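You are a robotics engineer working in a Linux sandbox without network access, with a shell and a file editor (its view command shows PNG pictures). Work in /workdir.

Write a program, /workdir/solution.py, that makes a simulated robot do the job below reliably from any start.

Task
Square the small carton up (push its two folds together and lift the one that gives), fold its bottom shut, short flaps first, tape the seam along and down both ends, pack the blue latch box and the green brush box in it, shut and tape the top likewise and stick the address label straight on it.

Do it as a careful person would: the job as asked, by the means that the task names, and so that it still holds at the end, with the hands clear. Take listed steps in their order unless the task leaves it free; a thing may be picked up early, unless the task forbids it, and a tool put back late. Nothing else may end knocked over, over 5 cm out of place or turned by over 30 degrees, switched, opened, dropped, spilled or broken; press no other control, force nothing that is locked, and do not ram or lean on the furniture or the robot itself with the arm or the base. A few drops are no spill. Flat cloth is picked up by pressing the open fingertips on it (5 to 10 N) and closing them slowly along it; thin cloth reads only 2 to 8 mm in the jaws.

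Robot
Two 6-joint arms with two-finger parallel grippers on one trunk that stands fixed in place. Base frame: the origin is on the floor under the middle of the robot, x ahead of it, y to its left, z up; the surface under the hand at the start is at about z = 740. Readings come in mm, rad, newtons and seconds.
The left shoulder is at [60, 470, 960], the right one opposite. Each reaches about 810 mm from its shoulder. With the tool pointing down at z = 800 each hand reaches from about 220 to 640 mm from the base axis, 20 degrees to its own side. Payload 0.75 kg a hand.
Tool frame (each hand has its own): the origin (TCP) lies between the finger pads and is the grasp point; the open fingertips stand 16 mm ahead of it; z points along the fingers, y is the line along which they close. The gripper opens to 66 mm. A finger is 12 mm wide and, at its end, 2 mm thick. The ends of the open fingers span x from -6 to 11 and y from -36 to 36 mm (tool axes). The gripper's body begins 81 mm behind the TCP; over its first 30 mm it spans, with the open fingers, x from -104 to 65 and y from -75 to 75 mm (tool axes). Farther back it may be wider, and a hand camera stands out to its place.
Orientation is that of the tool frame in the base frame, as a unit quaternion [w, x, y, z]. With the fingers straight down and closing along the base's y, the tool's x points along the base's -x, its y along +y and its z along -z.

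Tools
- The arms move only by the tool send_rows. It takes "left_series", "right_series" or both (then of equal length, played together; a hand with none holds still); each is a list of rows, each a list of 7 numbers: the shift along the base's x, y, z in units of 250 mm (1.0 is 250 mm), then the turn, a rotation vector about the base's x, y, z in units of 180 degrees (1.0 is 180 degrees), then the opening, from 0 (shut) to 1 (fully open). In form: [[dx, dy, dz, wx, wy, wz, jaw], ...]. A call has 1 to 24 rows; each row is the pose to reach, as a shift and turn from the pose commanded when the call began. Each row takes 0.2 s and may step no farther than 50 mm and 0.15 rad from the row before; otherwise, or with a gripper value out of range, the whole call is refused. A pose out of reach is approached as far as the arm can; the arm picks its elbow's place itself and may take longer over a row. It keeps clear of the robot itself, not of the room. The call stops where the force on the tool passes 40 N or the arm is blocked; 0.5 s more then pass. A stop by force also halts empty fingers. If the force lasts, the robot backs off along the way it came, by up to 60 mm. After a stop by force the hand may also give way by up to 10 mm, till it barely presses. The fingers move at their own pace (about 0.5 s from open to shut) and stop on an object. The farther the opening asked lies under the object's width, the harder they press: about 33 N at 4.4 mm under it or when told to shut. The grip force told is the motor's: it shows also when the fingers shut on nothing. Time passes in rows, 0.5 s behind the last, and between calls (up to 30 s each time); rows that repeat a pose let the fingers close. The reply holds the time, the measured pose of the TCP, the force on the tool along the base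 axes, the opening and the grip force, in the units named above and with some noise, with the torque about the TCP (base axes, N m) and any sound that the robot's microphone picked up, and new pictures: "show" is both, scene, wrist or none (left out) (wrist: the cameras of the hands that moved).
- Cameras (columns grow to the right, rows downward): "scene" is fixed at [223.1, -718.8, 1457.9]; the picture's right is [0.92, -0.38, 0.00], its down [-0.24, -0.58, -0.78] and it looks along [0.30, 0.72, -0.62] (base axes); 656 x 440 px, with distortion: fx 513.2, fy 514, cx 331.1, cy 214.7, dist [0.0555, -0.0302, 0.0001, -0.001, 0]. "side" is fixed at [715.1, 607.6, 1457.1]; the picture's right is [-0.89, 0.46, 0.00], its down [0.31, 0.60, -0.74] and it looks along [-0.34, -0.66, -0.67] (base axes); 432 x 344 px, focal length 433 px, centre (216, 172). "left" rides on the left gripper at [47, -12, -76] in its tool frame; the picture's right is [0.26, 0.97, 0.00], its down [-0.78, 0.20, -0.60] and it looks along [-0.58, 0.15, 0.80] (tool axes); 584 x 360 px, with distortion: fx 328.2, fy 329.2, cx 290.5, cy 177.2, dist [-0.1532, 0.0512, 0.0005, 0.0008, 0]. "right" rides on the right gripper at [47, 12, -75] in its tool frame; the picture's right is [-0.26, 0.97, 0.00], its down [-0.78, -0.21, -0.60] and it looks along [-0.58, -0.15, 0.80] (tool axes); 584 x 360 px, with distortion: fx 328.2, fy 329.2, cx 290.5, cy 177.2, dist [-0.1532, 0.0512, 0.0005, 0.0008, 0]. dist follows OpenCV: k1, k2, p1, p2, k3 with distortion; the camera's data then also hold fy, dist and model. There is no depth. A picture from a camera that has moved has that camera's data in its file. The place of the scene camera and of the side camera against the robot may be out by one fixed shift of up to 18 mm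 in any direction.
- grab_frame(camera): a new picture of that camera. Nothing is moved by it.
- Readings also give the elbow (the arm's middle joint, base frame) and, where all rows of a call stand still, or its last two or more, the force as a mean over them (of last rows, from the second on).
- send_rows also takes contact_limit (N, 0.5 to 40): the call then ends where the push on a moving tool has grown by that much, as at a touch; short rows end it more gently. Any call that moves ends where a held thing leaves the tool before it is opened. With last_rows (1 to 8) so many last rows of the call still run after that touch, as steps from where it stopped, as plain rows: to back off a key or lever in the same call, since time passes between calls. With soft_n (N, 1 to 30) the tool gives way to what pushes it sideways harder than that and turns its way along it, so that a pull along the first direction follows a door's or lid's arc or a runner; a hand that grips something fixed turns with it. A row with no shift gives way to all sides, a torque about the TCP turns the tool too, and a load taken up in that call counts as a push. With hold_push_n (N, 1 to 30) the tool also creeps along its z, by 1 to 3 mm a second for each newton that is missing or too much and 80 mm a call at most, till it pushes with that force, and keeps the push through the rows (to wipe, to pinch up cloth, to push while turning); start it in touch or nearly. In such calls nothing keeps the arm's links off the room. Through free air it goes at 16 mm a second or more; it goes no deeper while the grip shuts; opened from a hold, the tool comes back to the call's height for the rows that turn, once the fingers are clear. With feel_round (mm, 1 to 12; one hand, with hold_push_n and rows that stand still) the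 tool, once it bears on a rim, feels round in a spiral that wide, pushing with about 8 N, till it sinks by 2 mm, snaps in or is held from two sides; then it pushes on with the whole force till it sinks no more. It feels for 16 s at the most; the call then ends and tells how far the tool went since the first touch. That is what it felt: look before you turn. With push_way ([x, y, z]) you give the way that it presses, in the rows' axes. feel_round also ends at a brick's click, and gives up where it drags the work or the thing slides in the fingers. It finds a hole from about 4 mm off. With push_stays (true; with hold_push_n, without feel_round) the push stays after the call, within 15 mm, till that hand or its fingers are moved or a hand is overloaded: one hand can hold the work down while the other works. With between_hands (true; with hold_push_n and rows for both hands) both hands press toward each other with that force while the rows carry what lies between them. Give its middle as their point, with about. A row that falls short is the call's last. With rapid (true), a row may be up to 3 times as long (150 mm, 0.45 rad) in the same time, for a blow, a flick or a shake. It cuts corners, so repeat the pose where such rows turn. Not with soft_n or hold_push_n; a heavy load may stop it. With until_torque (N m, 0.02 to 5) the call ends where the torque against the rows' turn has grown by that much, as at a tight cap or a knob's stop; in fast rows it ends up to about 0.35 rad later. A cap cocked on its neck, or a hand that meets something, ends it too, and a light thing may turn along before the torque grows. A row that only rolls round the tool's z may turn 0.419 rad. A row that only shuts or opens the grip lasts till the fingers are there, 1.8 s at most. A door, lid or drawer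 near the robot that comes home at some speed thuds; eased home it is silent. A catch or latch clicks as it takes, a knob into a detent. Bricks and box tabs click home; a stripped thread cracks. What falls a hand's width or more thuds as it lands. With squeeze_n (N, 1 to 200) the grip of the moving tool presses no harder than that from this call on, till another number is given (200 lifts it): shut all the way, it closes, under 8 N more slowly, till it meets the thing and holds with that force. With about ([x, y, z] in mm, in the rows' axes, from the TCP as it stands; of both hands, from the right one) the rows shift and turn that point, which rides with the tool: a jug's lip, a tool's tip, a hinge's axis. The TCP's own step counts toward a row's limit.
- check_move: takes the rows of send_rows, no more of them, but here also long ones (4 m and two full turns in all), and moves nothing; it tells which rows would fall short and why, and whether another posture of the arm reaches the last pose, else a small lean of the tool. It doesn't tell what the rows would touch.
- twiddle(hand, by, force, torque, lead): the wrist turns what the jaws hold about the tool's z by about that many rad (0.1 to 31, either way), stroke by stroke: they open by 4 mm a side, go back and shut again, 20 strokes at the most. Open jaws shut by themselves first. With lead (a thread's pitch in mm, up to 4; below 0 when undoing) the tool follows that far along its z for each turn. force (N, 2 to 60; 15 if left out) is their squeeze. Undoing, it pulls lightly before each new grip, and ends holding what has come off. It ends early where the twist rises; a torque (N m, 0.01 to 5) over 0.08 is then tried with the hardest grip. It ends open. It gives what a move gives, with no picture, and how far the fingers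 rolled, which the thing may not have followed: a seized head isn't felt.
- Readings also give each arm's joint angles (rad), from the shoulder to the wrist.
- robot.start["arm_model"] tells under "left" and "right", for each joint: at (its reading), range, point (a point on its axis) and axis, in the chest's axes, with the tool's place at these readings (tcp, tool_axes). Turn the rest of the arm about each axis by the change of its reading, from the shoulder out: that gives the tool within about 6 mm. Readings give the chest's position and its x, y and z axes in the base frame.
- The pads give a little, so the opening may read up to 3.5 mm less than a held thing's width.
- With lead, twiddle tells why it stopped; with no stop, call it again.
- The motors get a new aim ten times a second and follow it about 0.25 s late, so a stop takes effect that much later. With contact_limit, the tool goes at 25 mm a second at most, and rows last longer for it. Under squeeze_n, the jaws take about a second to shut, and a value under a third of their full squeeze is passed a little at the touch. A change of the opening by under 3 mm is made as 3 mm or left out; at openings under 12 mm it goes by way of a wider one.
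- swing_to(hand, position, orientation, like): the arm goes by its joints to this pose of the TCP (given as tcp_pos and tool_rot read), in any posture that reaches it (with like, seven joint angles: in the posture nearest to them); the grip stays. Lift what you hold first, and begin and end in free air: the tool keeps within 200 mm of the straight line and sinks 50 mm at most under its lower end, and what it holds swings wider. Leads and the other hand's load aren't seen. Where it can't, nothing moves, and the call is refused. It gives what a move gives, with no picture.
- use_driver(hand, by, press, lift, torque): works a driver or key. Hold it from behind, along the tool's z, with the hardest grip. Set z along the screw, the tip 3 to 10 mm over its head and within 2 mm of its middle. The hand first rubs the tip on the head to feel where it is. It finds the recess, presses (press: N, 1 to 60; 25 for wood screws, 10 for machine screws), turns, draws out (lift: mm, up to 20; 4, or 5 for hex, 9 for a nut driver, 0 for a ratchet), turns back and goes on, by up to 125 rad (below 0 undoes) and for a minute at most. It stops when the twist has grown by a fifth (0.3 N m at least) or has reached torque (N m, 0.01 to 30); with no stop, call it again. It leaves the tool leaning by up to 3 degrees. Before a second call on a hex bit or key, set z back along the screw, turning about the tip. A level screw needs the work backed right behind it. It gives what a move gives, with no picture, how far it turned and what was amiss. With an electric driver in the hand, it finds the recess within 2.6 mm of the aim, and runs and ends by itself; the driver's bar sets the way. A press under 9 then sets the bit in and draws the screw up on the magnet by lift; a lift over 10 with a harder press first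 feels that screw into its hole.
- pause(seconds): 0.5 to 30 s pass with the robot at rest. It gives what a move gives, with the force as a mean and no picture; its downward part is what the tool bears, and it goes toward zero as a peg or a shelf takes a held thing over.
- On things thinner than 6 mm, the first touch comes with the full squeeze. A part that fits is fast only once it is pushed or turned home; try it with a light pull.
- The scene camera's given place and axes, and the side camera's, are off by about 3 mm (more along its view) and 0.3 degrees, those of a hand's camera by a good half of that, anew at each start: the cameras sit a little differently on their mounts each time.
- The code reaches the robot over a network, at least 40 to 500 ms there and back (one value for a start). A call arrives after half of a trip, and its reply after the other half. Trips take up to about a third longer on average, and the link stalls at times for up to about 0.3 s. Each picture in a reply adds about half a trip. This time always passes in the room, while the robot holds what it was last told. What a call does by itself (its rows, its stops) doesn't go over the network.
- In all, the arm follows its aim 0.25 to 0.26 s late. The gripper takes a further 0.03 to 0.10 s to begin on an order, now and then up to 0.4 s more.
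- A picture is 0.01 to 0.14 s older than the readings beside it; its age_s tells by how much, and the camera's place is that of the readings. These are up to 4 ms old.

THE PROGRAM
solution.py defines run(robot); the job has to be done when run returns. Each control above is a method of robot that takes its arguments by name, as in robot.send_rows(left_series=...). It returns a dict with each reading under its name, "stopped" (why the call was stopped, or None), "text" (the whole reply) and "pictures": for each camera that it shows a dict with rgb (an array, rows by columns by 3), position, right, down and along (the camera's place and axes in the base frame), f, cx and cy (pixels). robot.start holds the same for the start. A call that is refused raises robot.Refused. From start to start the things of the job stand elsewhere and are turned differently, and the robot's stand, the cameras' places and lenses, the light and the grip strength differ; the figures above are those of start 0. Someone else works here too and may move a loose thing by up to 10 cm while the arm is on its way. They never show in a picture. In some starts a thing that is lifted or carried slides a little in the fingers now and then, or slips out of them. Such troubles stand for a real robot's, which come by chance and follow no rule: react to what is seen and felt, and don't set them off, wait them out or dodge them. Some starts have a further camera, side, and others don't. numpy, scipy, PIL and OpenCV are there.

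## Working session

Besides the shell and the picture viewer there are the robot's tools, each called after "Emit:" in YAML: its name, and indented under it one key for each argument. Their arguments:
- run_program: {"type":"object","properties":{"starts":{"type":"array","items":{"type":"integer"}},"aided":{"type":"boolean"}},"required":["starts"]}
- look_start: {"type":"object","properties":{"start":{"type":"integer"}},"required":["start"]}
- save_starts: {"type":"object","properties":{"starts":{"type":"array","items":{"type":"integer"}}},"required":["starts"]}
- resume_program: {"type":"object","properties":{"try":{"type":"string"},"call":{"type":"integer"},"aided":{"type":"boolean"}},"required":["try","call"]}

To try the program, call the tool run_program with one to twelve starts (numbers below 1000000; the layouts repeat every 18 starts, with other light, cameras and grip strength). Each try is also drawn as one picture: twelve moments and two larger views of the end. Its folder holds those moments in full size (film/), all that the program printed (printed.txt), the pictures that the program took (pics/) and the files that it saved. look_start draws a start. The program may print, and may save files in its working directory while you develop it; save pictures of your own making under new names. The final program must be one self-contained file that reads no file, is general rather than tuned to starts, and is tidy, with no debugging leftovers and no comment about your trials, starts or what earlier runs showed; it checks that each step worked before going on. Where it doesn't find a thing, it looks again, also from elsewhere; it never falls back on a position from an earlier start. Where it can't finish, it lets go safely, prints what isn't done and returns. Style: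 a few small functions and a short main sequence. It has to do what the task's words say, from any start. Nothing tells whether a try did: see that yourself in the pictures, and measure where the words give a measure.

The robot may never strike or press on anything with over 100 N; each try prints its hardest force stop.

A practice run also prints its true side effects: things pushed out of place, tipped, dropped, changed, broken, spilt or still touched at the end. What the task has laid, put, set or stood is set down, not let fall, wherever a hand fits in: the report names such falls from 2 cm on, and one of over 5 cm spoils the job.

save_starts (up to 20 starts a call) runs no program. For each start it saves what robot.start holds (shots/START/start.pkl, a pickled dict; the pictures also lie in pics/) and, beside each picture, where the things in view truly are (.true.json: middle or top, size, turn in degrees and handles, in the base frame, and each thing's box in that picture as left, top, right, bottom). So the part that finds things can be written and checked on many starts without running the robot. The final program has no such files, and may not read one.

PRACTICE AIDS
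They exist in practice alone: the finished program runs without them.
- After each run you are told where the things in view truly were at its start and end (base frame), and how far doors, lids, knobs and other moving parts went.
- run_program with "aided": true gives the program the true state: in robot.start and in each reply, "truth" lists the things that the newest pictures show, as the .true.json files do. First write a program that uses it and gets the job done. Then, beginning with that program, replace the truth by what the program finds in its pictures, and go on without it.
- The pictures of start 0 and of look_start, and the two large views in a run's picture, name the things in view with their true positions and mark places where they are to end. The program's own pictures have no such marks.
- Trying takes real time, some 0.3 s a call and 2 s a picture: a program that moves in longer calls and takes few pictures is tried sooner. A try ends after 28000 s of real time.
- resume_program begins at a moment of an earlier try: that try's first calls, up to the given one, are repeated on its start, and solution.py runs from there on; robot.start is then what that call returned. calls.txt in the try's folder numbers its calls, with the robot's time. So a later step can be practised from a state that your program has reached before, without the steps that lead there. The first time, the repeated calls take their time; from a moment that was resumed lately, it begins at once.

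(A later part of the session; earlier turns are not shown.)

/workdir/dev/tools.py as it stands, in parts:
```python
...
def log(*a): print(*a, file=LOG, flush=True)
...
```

```bash
cd /workdir && grep -v " t \(look\|calibration_views\|sweep\|survey\)" runs/045_start13/log.txt | cut -c1-190 | sed 's/ t\[[^]]*\]//'
```

```text
   SEE blue box guess (560 86 12) -> [559.9  92.3  12. ]  True 0.88 1498 ('true', [562.0, 100.0, 760.0], -76.0, 0)
   SEE green box guess (320 242 168) -> [321.8 243.  163.5]  True 0.92 1246 ('true', [321.0, 248.0, 756.0], -106.0, 0)
   SEE label guess (554 216 0) -> [549.  211.5  -0.6]  True 0.87 2184 ('true', [550.0, 220.0, 815.0], -90.0, 0)
   SEE tape gun guess (600 -508 8) -> [ 599.5 -504.7   10. ]  True 0.95 385 ('true', [459.0, -476.0, 769.0], 10.0, 0)
   SEE leaflet guess (820 -136 -96) -> [ 809.1 -141.1  -91.2]  True 0.92 5957 ('true', [814.0, -130.0, 873.0], -90.0, 0)
cal [ 1.9  0.3 -0.  -3.2 -1.6  1. ] [ 0.  -0.1  0.7 -1.9  0.6 -0.9] 240 460
== mark 1 call 57 make room
#58 194s t approach:731 L(559 91 828) e(-1 -1 2) F(3 -3 0) g66 w2 b[0 ? 0 0] C(445 -55 742) h-90
   SEE blue box guess (560 92 12) -> [556.4  92.3  13. ]  True 0.94 154 ('true', [562.0, 100.0, 760.0], -76.0, 0)
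#62 201s m carry_box:1093 L(556 93 765) e(0 0 -1) F(-5 4 0) g66 w2 b[0 ? 0 0]
#63 203s g carry_box:1094 L(557 93 765) e(0 0 -1) F(-7 6 -1) g48 w2 b[0 ? 0 0]
#64 205s m carry_box:1097 L(556 94 819) e(0 2 -7) F(4 -4 -2) g48 w2 b[0 ? 0 0]
#65 209s t carry_box:1098 L(446 306 834) e(1 1 -2) F(-2 2 -2) g48 w2 b[0 ? 0 0]
#66 211s m carry_box:1099 L(447 306 806) e(2 0 -2) F(0 -1 -1) g48 w2 b[0 ? 0 0]
#68 214s m carry_box:1101 L(445 306 776) e(0 1 -2) F(1 0 -2) g48 w2 b[0 ? 0 0]
#69 216s m carry_box:1102 L(447 305 765) e(2 0 0) F(0 -1 1) g48 w2 b[0 ? 0 0]
#70 218s g carry_box:1106 L(447 305 766) e(2 0 0) F(1 -1 0) g57 w2 b[0 ? 0 0]
#71 220s m carry_box:1107 L(448 305 839) e(3 0 3) F(0 0 0) g66 w2 b[0 ? 0 0]
#72 224s t make_room:1122 L(309 369 1004) e(-1 -1 4) F(-2 0 0) g66 w? b[0 ? 0 0] c(440 -128 710) h73 z[0.79, 0.59, -0.16]
plan [370. -65. 137.] [340.  15. 137.]
== mark 2 call 74 square the carton up
   SEE carton guess (441 -61 -91) -> [439.7 -60.7 -90.5] [2.2] True 0.99 1610 w2 b[0 ? 0 0]
#77 239s t drag:1147 R(438 -136 790) e(-1 -1 -3) F(-2 -3 -2) g66 w2 b[0 ? 0 0]
#78 241s m drag:1148 R(435 -139 752) e(-4 -3 -1) F(-4 -4 16) g66 w2 b[0 ? 0 0]
#79 244s m drag:1149 R(450 -175 752) e(-3 6 -1) F(-1 3 10) g65 w2 b[0 ? 0 0]
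#80 246s m drag:1150 R(452 -180 788) e(-1 0 -4) F(2 2 0) g66 w2 b[0 ? 0 0]
   SEE carton guess (452 -97 -91) -> [453.5 -95.8 -89.1] [2.6] True 0.99 1442 w2 b[0 ? 0 0]
#85 262s t raise_fold:1171 L(452 29 823) e(0 -1 3) F(-2 2 0) g0 R(458 -337 824) e(-1 0 -3) F(-5 -1 -2) g66 w2 b[0 ? 0 0]
#86 264s m raise_fold:1172 L(453 26 759) e(1 -3 3) F(0 0 0) g0 R(458 -336 762) e(-1 0 -3) F(-4 0 -1) g66 w2 b[0 ? 0 0]
#88 268s m raise_fold:1175 L(451 29 739) e(-1 1 -1) F(-4 3 6) g0 R(457 -337 747) e(-3 -1 -2) F(-4 -1 14) g65 w2 b[0 ? 0 0]
#89 270s m raise_fold:1177 L(453 23 740) e(1 1 0) F(0 0 0) g0 R(460 -329 754) e(1 0 -2) F(0 1 -1) g66 w2 b[0 ? 0 0]
#90 271s m keep_level:1159 R(461 -329 756) e(2 0 -1) F(0 0 -2) g66 w2 b[0 ? 0 0]
#91 273s m keep_level:1159 R(461 -329 756) e(1 0 0) F(4 0 0) g66 w2 b[0 ? 0 0]
#92 274s m keep_level:1159 R(461 -328 756) e(2 1 1) F(4 1 -1) g66 w2 b[0 ? 0 0]
#93 276s m raise_fold:1179 L(452 17 740) e(0 1 0) F(-7 10 2) g0 R(460 -321 757) e(1 3 2) F(-1 -5 1) g66 w2 b[0 ? 0 0]
#94 278s m keep_level:1159 R(461 -321 757) e(1 3 2) F(-3 -5 0) g66 w2 b[0 ? 0 0]
#95 279s m keep_level:1159 R(461 -321 756) e(1 2 3) F(1 -6 1) g66 w2 b[0 ? 0 0]
#96 281s m raise_fold:1181 L(453 16 741) e(1 0 0) F(2 15 0) g0 R(461 -321 757) e(1 3 3) F(-2 -17 1) g66 w2 b[0 ? 0 0]
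#97 282s m keep_level:1159 R(461 -321 756) e(2 3 4) F(1 -17 5) g66 w2 b[0 ? 0 0]
#98 285s m raise_fold:1183 L(453 16 740) e(1 0 0) F(1 16 -1) g0 R(461 -318 787) e(1 2 1) F(3 -14 2) g66 w14 b[0 ? 0 0]
#99 288s m raise_fold:1186 L(452 16 740) e(0 0 0) F(-1 5 2) g0 R(460 -305 823) e(1 -2 0) F(-1 -6 0) g66 w27 b[0 ? 0 0]
#100 290s m raise_fold:1186 L(452 16 740) e(0 0 0) F(-1 4 0) g0 R(460 -281 856) e(1 -1 2) F(-4 -7 1) g66 w44 b[0 ? 0 0]
#101 293s m raise_fold:1186 L(452 16 740) e(0 0 0) F(0 5 2) g0 R(459 -247 882) e(1 2 4) F(-2 -3 0) g66 w61 b[0 ? 0 0]
#102 295s m raise_fold:1186 L(452 16 740) e(0 -1 0) F(0 5 2) g0 R(459 -210 897) e(1 3 4) F(2 -2 3) g66 w77 b[0 ? 0 0] c(458 -109 812) h92 z[0.13, 0.99, -0.0]
#103 297s m raise_fold:1186 L(452 16 740) e(1 0 0) F(-3 7 1) g0 R(458 -175 902) e(1 -1 4) F(1 -6 1) g66 w90 b[0 ? 0 0] c(459 -92 820) h91 z[0.01, 1.0, -0.0]
#104 300s m bend_walls:1196 R(459 -177 899) e(1 0 9) F(-3 -2 5) g66 w89 b[0 ? 0 0] c(459 -93 818) h92 z[0.01, 1.0, -0.0]
#105 301s m bend_walls:1198 L(453 45 780) e(1 -1 0) F(5 -4 -1) g0 w89 b[0 ? 0 0] c(459 -93 818) h92 z[0.01, 1.0, -0.0]
#106 305s t bend_walls:1200 L(310 372 1002) e(0 2 2) F(-2 0 -2) g66 w89 b[0 ? 0 0] c(459 -93 818) h92 z[0.01, 1.0, -0.0]
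#107 310s m bend_walls:1201 R(459 -68 855) e(3 -1 13) F(-11 -12 2) g66 w135 b[0 ? 0 0]
#109 317s m bend_walls:1202 R(457 -177 909) e(0 -1 -2) F(1 0 -2) g66 w82 b[0 ? 0 0] c(458 -107 815) h92 z[0.07, 1.0, 0.0]
#110 319s m bend_walls:1203 R(458 -177 954) e(1 0 -1) F(8 6 3) g66 w82 b[0 ? 0 0] c(458 -107 815) h92 z[0.07, 1.0, 0.0]
   SEE carton guess (454 -96 -89) -> [452.9 -91.4 -88.9] [77.5] True 0.99 532 w82 b[0 0 0 0] c(458 -107 818) h92 z[0.04, 1.0, 0.0]
#113 329s t square_up:1216 R(458 -206 927) e(1 -2 0) F(2 1 1) g66 w82 b[0 0 0 0] c(458 -107 818) h92 z[0.04, 1.0, 0.0]
#114 331s m bend_walls:1196 R(459 -203 897) e(1 2 11) F(3 3 13) g66 w84 b[0 0 0 0] c(459 -106 818) h92 z[0.03, 1.0, -0.0]
#116 338s m bend_walls:1201 R(468 -43 854) e(12 -1 38) F(8 3 24) g65 w135 b[0 0 0 0]
#118 346s m bend_walls:1202 R(458 -172 908) e(1 0 -2) F(3 2 1) g66 w90 b[0 0 0 0] c(456 -85 819) h92 z[-0.0, 1.0, -0.0]
#119 348s m bend_walls:1203 R(457 -173 955) e(0 -1 0) F(-6 -4 -4) g66 w90 b[0 0 0 0] c(456 -85 819) h92 z[-0.0, 1.0, -0.0]
   SEE carton guess (453 -91 -89) -> [ 452.  -109.4  -88.6] [97.] False 0.99 420 w90 b[0 0 0 0] c(456 -85 819) h92 z[-0.0, 1.0, -0.0]
   SEE carton guess (443 -91 -89) -> [ 452.  -109.6  -88.7] [97.1] False 0.99 413 w90 b[0 0 0 0] c(456 -85 819) h92 z[-0.0, 1.0, -0.0]
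   SEE carton guess (453 -91 -89) -> [450.9 -91.4 -88.9] [89.6] True 0.99 896 w90 b[0 0 0 0] c(456 -85 819) h92 z[-0.0, 1.0, -0.0]
== mark 3 call 125 stand it on its head
#127 370s t stand_up:1233 R(308 -91 919) e(-1 3 2) F(1 2 -1) g66 w90 b[0 0 0 0] c(456 -85 819) h92 z[-0.0, 1.0, -0.0]
#129 374s m stand_up:1235 R(409 -93 895) e(0 0 0) F(0 3 -2) g66 w90 b[0 0 0 0] c(456 -85 819) h92 z[-0.0, 1.0, -0.0]
#130 376s g stand_up:1236 R(409 -93 896) e(0 0 1) F(0 1 0) g3 w90 b[0 0 0 0] c(456 -85 819) h91 z[-0.0, 1.0, -0.0]
#132 388s m stand_up:1240 R(316 -123 926) e(-2 -1 -3) F(0 0 -2) g3 w88 b[0 0 0 0] c(371 -64 878) h137 z-1
#134 391s m stand_up:1243 R(319 -120 913) e(2 1 5) F(0 1 6) g3 w88 b[0 0 0 0] c(376 -61 866) h137 z-1
#135 393s g stand_up:1244 R(319 -120 912) e(1 1 5) F(2 2 0) g40 w88 b[0 0 0 0] c(376 -61 866) h137 z-1
#136 396s m stand_up:1246 R(319 -122 1027) e(1 -1 0) F(1 1 0) g40 w88 b[0 0 0 0] c(376 -61 866) h137 z-1
   SEE carton guess (370 -65 137) -> [372.7 -67.7 137.7] [89.2 -0.9  0.3  0.3  3.4] True 0.92 2380 w88 b[0 0 0 0] c(376 -61 866) h137 z-1
== mark 4 call 141 open the bottom out
#142 410s t splay:1258 L(399 14 1013) e(0 2 0) F(5 -5 3) g60 R(347 -150 1012) e(0 -2 -1) F(-4 -3 -3) g59 w88 b[0 0 0 0] c(376 -61 866) h137 z-1
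#145 415s m splay:1260 L(399 13 960) e(1 0 -1) F(1 -2 0) g60 R(348 -147 960) e(1 2 -1) F(1 1 -1) g59 w88 b[0 0 0 0] c(376 -61 866) h137 z-1
#146 417s m splay:1261 L(399 13 960) e(1 0 -1) F(-1 2 0) g2 R(348 -147 961) e(1 1 0) F(0 0 -1) g2 w87 b[0 0 1 1] c(374 -62 867) h138 z-1
#147 419s m splay:1263 L(398 13 967) e(0 1 -2) F(-3 4 -4) g2 R(347 -147 967) e(0 1 -2) F(-4 -2 -4) g2 w88 b[0 0 0 0] c(374 -61 874) h138 z-1
#148 421s m splay:1264 L(397 14 960) e(1 -1 -1) F(2 -3 1) g2 R(343 -144 960) e(0 1 -1) F(2 2 2) g2 w87 b[0 0 1 0] c(372 -60 866) h137 z-1
#149 425s m splay:1266 L(427 47 934) e(3 3 3) F(-6 5 1) g3 R(319 -169 935) e(3 5 3) F(0 0 -1) g3 w86 b[0 0 -66 -67] c(374 -56 866) h137 z-1
#151 429s m splay:1268 L(418 37 950) e(2 1 1) F(2 -1 0) g2 R(324 -163 949) e(1 3 0) F(-2 -1 1) g2 w86 b[0 0 -41 -42] c(372 -57 867) h137 z-1
#152 431s m splay:1269 L(417 36 949) e(0 0 0) F(0 0 -1) g33 R(325 -162 950) e(1 4 1) F(1 0 -1) g33 w86 b[0 0 -35 -36] c(372 -57 866) h137 z-1
#153 434s m splay:1270 L(420 41 1045) e(0 1 0) F(4 -4 2) g33 R(320 -170 1046) e(0 0 0) F(-2 -2 -3) g33 w86 b[0 0 -35 -36] c(372 -57 866) h137 z-1
   SEE carton guess (370 -65 137) -> [367.5 -63.1 137.3] [ 87.5 -35.5  -0.5 -33.1   1.7] True 0.94 3325 w86 b[0 0 -35 -36] c(372 -57 866) h137 z-1
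== mark 5 call 158 fold the bottom shut
#159 445s t crease:1281 L(286 13 1015) e(1 -1 0) F(4 -7 2) g66 w86 b[0 0 -35 -36] c(372 -57 866) h137 z-1
#160 447s m crease:1283 L(286 15 956) e(2 1 1) F(-3 5 -4) g66 w86 b[0 0 -35 -36] c(372 -57 866) h137 z-1
#161 449s g crease:1284 L(286 14 956) e(2 0 1) F(2 -3 2) g2 w86 b[0 -4 -35 -36] c(379 -55 867) h140 z-1
#162 451s m crease:1285 L(287 13 956) e(0 1 1) F(1 -1 0) g2 w86 b[0 -4 -35 -36] c(380 -56 867) h140 z-1
#163 454s t crease:1287 R(491 -176 1003) e(-1 -1 0) F(-6 -3 -4) g66 w86 b[0 -4 -35 -36] c(380 -56 867) h140 z-1
#164 455s m crease:1292 R(491 -174 959) e(-1 1 -4) F(-6 -4 -5) g66 w86 b[0 -4 -35 -36] c(380 -56 867) h140 z-1
#165 460s m crease:1293 R(449 -132 874) e(-1 3 3) F(4 4 3) g66 w87 b[130 -4 -35 -36] c(382 -54 866) h141 z-1
  #166 STOP row 2 (right hand): the held thing left the tool; the commanded pose is now the
#166 462s g crease:1294 R(453 -136 873) e(0 0 0) F(-2 -2 -2) g16 w85 b[163 -3 -35 -36] c(381 -56 868) h141 z-1
#168 466s g crease:1290 L(287 14 956) e(0 1 1) F(-1 1 0) g66 w85 b[163 -1 -35 -36] c(381 -56 868) h141 z-1
#169 468s m crease:1291 L(248 47 1003) e(0 1 0) F(2 -5 2) g66 w85 b[163 -1 -35 -36] c(381 -55 868) h141 z-1
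#170 470s m crease:1292 L(248 47 961) e(0 2 -2) F(2 0 -1) g66 w85 b[163 -1 -35 -36] c(381 -55 868) h141 z-1
#171 475s m crease:1293 L(300 -5 914) e(9 -9 43) F(1 -1 28) g66 w85 b[162 81 -35 -36] c(385 -62 866) h141 z-1
FAILED fold the bottom shut : a short flap does not fold in
#173 477s g let_go:1520 L(300 -4 914) e(9 -9 43) F(1 -1 28) g66 w85 b[162 82 -35 -36] c(385 -62 866) h141 z-1
#174 479s g let_go:1520 R(452 -135 873) e(0 0 0) F(0 1 1) g28 w88 b[148 121 -35 -36] c(383 -60 866) h142 z-1
#175 481s m let_go:1521 L(290 7 950) e(0 1 0) F(2 -4 2) g66 R(451 -135 949) e(-2 1 -4) F(5 4 2) g28 w88 b[99 66 -35 -35] c(379 -56 866) h141 z-1
#176 487s t let_go:1522 L(311 371 1003) e(0 1 3) F(-1 -1 1) g66 R(309 -370 999) e(-1 0 -1) F(3 2 3) g64 w88 b[99 66 -35 -35] c(379 -55 866) h141 z-1
#177 492s t crease:1281 L(287 14 1012) e(0 1 -3) F(-1 3 -2) g66 w88 b[99 66 -35 -35] c(379 -56 866) h141 z-1
#179 496s m crease:1283 L(288 13 956) e(0 1 1) F(-4 5 -2) g66 w88 b[99 66 -35 -35] c(379 -56 866) h141 z-1
#180 498s g crease:1284 L(288 12 957) e(0 0 2) F(0 0 -1) g0 w88 b[99 66 -35 -35] c(379 -56 866) h141 z-1
FAILED fold the bottom shut : the short flap is not in the fingers
```

```bash
cd /workdir && cat > dev/lg.sh <<'E'
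# lg.sh run start from_mark to_mark [regex]
awk -v a="$3" -v b="$4" 'BEGIN{on=(a==0)} /^== mark/{on=($3>=a && $3<b)} on' /workdir/runs/$(printf %03d $1)_start$2/log.txt | grep -v " t \(look\|calibration_views\|sweep\|survey\|let_go\)" | grep -E "${5:-.}" | sed 's/ t\[[^]]*\]//; s/ b\[0 [0?] [0?] [0?]\]//; s/ z-1$//; s/ z\[-\?0\.[01][0-9]\?, \(1.0\|0.99\), -\?0.0\]//; s/, / /g; s/'"'"'//g' | cut -c1-${W:-170}
E
for s in 8 17 6; do echo "### $s"; bash dev/lg.sh 45 $s 2 6 "SEE|FAIL|STOP|bend_walls:120[123]|stand_up:124|splay:12(61|66|70)|crease:12(84|93)" | sed 's/ [LR]([^)]*) e/ e/g'; done
```

```text
### 8
   SEE carton guess (465 -39 -80) -> [465.4 -38.3 -80.1] [2.6] True 0.99 1295 w2 C(467 -36 742) h-80
   SEE carton guess (453 -86 -80) -> [457.3 -89.5 -81.5] [2.9] True 0.99 1386 w2 C(459 -87 742) h-81
#101 279s m bend_walls:1201 e(2 -2 11) F(6 6 11) g66 w135 C(461 -89 742) h-81
#103 286s m bend_walls:1202 e(0 -3 -1) F(0 0 -2) g66 w81 c(462 -103 817) h99 z[0.06 1.0 -0.01]
#104 287s m bend_walls:1203 e(1 -2 1) F(5 5 2) g66 w81 c(462 -103 817) h99 z[0.06 1.0 -0.01]
   SEE carton guess (457 -90 -81) -> [457.8 -83.6 -81.6] [76.8] False 0.99 476 w81 c(462 -103 818) h99
   SEE carton guess (447 -120 -81) -> [458.  -86.  -81.6] [77.7] False 0.99 497 w81 c(462 -103 818) h99
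   SEE carton guess (457 -90 -81) -> [ 463.  -121.7  -81.8] [91.3] True 0.97 1407 w81 c(463 -104 817) h99
#117 324s m stand_up:1240 e(-3 -1 -3) F(-3 -5 -3) g3 w81 c(373 -72 881) h134
#119 327s m stand_up:1243 e(1 0 1) F(0 2 2) g3 w81 c(378 -71 866) h134
#120 329s g stand_up:1244 e(1 0 2) F(-1 0 -1) g40 w81 c(378 -71 866) h134
#121 331s m stand_up:1246 e(-1 -1 2) F(0 -1 0) g40 w81 c(378 -71 866) h134
   SEE carton guess (370 -65 137) -> [378.  -75.2 137.3] [80.7  0.4 -1.6 -0.   3.4] True 0.91 2275 w81 c(378 -71 866) h134
#131 350s m splay:1261 e(-1 -1 -1) F(2 -4 1) g3 e(0 0 -1) F(0 0 0) g3 w81 b[0 0 0 -1] c(376 -72 867) h134
#134 357s m splay:1266 e(-1 0 2) F(0 1 2) g3 e(2 2 2) F(-1 0 2) g3 w81 b[0 0 -67 -68] c(369 -59 867) h134
#138 365s m splay:1270 e(2 3 -2) F(2 -1 1) g33 e(0 0 -1) F(2 2 0) g33 w80 b[0 0 -35 -36] c(368 -59 866) h134
   SEE carton guess (370 -65 137) -> [366.4 -63.1 136.7] [ 81.2 -33.8  -0.3 -33.8   3.3] True 0.93 2590 w80 b[0 0 -35 -36] c(368 -59 866) h134
#147 379s g crease:1284 e(-1 -2 3) F(0 0 0) g3 w80 b[0 -4 -35 -36] c(383 -46 867) h144
  #151 STOP row 17 (right hand): the force on the tool passed its limit at 42 N (the readin
#151 388s m crease:1293 e(0 0 0) F(-2 -2 5) g66 w79 b[74 -3 -41 -36] c(387 -44 866) h144
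#157 402s m crease:1293 e(5 -12 51) F(-2 2 30) g66 w76 b[67 71 -35 -43] c(388 -55 866) h144
FAILED fold the bottom shut : a short flap does not fold in
#168 425s g crease:1284 e(-1 0 4) F(-1 2 -1) g0 w78 b[37 40 -35 -36] c(393 -57 866) h142
FAILED fold the bottom shut : the short flap is not in the fingers
### 17
   SEE carton guess (401 -122 -76) -> [ 400.5 -120.9  -76.4] [2.7] True 0.99 1169 w2 C(400 -125 742) h-77
#95 260s m bend_walls:1201 e(5 -1 13) F(0 -1 10) g65 w135 C(407 -125 742) h-76
#97 267s m bend_walls:1202 e(0 -2 1) F(-5 -3 -2) g66 w82 c(408 -138 818) h104
#98 269s m bend_walls:1203 e(1 -2 0) F(-2 -2 -2) g66 w82 c(408 -138 818) h104
   SEE carton guess (401 -121 -76) -> [ 401.6 -114.   -75.3] [77.3] False 1.00 287 w82 c(408 -138 818) h104
   SEE carton guess (391 -151 -76) -> [ 402.  -118.2  -75.5] [78.9] False 0.99 294 w82 c(408 -138 818) h104
   SEE carton guess (401 -121 -76) -> [ 410.2 -148.5  -75.3] [91.1] True 0.98 1351 w82 c(408 -138 818) h104
#113 308s m stand_up:1240 e(-3 0 -4) F(0 1 -1) g3 w82 c(383 -84 881) h134
#115 311s m stand_up:1243 e(0 0 1) F(1 1 3) g3 w82 c(387 -82 866) h134
#116 313s g stand_up:1244 e(0 1 1) F(1 1 1) g40 w82 c(387 -82 866) h134
#117 315s m stand_up:1246 e(-2 -2 2) F(-3 -5 -3) g40 w82 c(387 -82 866) h134
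   SEE carton guess (380 -75 137) -> [387.5 -80.6 137.5] [81.2 -0.2 -0.  -1.1  3.9] True 0.85 2156 w82 c(387 -82 866) h134
#130 339s m splay:1261 e(0 0 -1) F(2 -4 1) g2 e(-1 0 1) F(0 0 1) g2 w81 c(388 -82 867) h134
#133 345s m splay:1266 e(2 2 3) F(-1 3 1) g3 e(1 2 2) F(-2 -1 1) g3 w80 b[0 0 -66 -68] c(381 -74 866) h134
#137 353s m splay:1270 e(0 1 0) F(-2 2 0) g32 e(-1 -1 -1) F(-3 -2 -4) g32 w79 b[0 0 -35 -36] c(379 -75 866) h134
   SEE carton guess (380 -75 137) -> [377.9 -73.9 137.8] [ 79.4 -36.    0.4 -35.9   2.3] True 0.89 3045 w79 b[0 0 -35 -36] c(379 -75 866) h134
#146 368s g crease:1284 e(0 1 2) F(1 -1 0) g2 w79 b[0 -4 -35 -35] c(392 -58 868) h145
  #150 STOP row 17 (right hand): the force on the tool passed its limit at 43 N (the readin
#150 378s m crease:1293 e(0 0 0) F(-1 -1 6) g66 w78 b[72 -2 -39 -35] c(395 -54 866) h145
#156 392s m crease:1293 e(5 -11 52) F(-3 1 33) g66 w72 b[58 66 -35 -44] c(397 -69 866) h144
FAILED fold the bottom shut : a short flap does not fold in
#166 414s g crease:1284 e(0 1 0) F(-1 2 0) g0 w75 b[36 37 -35 -35] c(403 -71 866) h143
FAILED fold the bottom shut : the short flap is not in the fingers
### 6
   SEE carton guess (373 -116 -64) -> [ 371.9 -115.6  -63.8] [2.9] True 0.99 1365 w2 C(375 -117 742) h-64
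   SEE carton guess (396 -20 -64) -> [406.7 -13.5 -63.7] [3.] True 0.99 1442 w2 C(410 -14 742) h-64
   SEE carton guess (407 -37 -64) -> [407.6 -37.6 -63.9] [2.9] True 0.99 1414 w2 C(411 -39 742) h-64
  #118 STOP row 4 (left hand): the force on the tool passed its limit at 40 N (the readings
#140 354s m bend_walls:1201 e(6 -3 14) F(-7 -13 5) g65 w135 C(422 -41 742) h-63
#142 361s m bend_walls:1202 e(-1 -2 -6) F(4 4 0) g66 w83 c(422 -55 815) h117
#143 362s m bend_walls:1203 e(-1 -2 -6) F(0 0 -1) g66 w83 c(422 -55 815) h117
   SEE carton guess (408 -38 -64) -> [409.  -36.8 -61.5] [90.] False 0.80 112 w83 c(422 -55 818) h117
   SEE carton guess (408 -68 -71) -> [412.3 -40.2 -63.3] [80.] False 0.99 476 w83 c(422 -55 818) h117
   SEE carton guess (408 -38 -64) -> [424.4 -65.1 -63.4] [90.9] True 0.98 1421 w83 c(422 -55 818) h117
#158 401s m stand_up:1240 e(2 -3 -3) F(0 2 -1) g3 w83 c(353 -77 880) h134
#161 405s m stand_up:1243 e(0 -1 3) F(3 3 3) g3 w82 c(351 -74 866) h135
#162 407s g stand_up:1244 e(0 0 3) F(0 1 0) g40 w82 c(351 -74 866) h135
#163 409s m stand_up:1246 e(-1 -2 4) F(-2 -3 -3) g40 w82 c(351 -74 866) h135
   SEE carton guess (340 -65 137) -> [349.8 -74.5 138.6] [81.  -1.7  0.1 -1.7  2.7] False 0.75 2310 w82 c(351 -74 866) h135
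   SEE carton guess (350 -75 137) -> [349.8 -74.5 138.6] [81.1 -1.9  0.1 -1.6  2.5] False 0.75 2324 w82 c(351 -74 866) h135
   SEE carton guess (340 -65 137) -> [346.6 -71.3 138.2] [81.4 -0.4  2.3  4.6  2.4] False 0.62 2170 w82 c(350 -74 866) h135
   SEE carton guess (350 -75 144) -> [347.  -70.4 138.5] [81.5  2.4  2.7  4.2  2.1] False 0.63 2135 w82 c(350 -74 866) h135
   SEE carton guess (340 -65 137) -> [357.3 -78.2 135.2] [76.5  9.8  5.6  2.5  7.9] False 0.36 1456 w82 c(350 -75 866) h134
   SEE carton guess (350 -65 123) -> [359.  -76.3 133. ] [77.4 -0.   5.1 -0.3  7.1] False 0.34 1533 w82 c(350 -75 866) h134
FAILED stand it on its head : the carton is not to be seen as it should be
   SEE carton guess (340 -65 137) -> [348.2 -73.4 138.4] [80.5 -2.2 -0.3  4.3  1.1] False 0.80 2506 w82 c(351 -74 866) h135
   SEE carton guess (340 -65 137) -> [348.2 -73.4 138.4] [80.5 -2.2 -0.3  4.3  1.1] False 0.80 2506 w82 c(351 -74 866) h135
   SEE carton guess (340 -65 137) -> [346.6 -73.5 137.4] [ 83.5   0.7 -14.5   5.6   4.3] False 0.71 1827 w82 c(350 -74 866) h135
   SEE carton guess (350 -75 144) -> [347.4 -70.3 138.6] [ 82.3   4.2 -13.3   4.5   3.3] False 0.71 1736 w82 c(350 -74 866) h135
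   SEE carton guess (340 -65 137) -> [358.2 -77.1 133.9] [77.3 17.5 13.9  1.4  9.9] False 0.35 1197 w82 c(350 -75 866) h134
   SEE carton guess (350 -65 123) -> [360.5 -74.  131.9] [77.7 -4.5 17.1 -2.   4.7] False 0.31 1344 w82 c(350 -75 866) h134
FAILED stand it on its head : the carton is not to be seen as it should be
```

```bash
cd /workdir && ls . src dev && wc -l src/*.py
```

```text
.:
__pycache__
dev
pics
runs
shots
solution.py
src
start0
tmp

dev:
all.sh
build.py
calib_test.py
calls.py
chroma.py
collect.py
core.py
crop.py
devtools.py
dry.py
e1.py
e10.py
e11.py
e12.py
e13.py
e14.py
e15.py
e16.py
e17.py
e18.py
e19.py
e2.py
e20.py
e21.py
e22.py
e23.py
e24.py
e25.py
e3.py
e4.py
e5.py
e6.py
e7.py
e8.py
e9.py
fake.py
geo.py
gun.py
jointdata.py
kin.py
last.sh
layouts.py
lg.sh
lib0.py
mk.py
mont.py
off.py
scene.py
t_cal.py
t_dump.py
t_find.py
t_lim.py
t_plan.py
t_study.py
t_study2.py
tools.py
tops.py
vis.py

src:
a_motion.py
b_sight.py
c_look.py
d_plan.py
e_job.py
  406 src/a_motion.py
  244 src/b_sight.py
  155 src/c_look.py
  271 src/d_plan.py
  454 src/e_job.py
 1530 total
```

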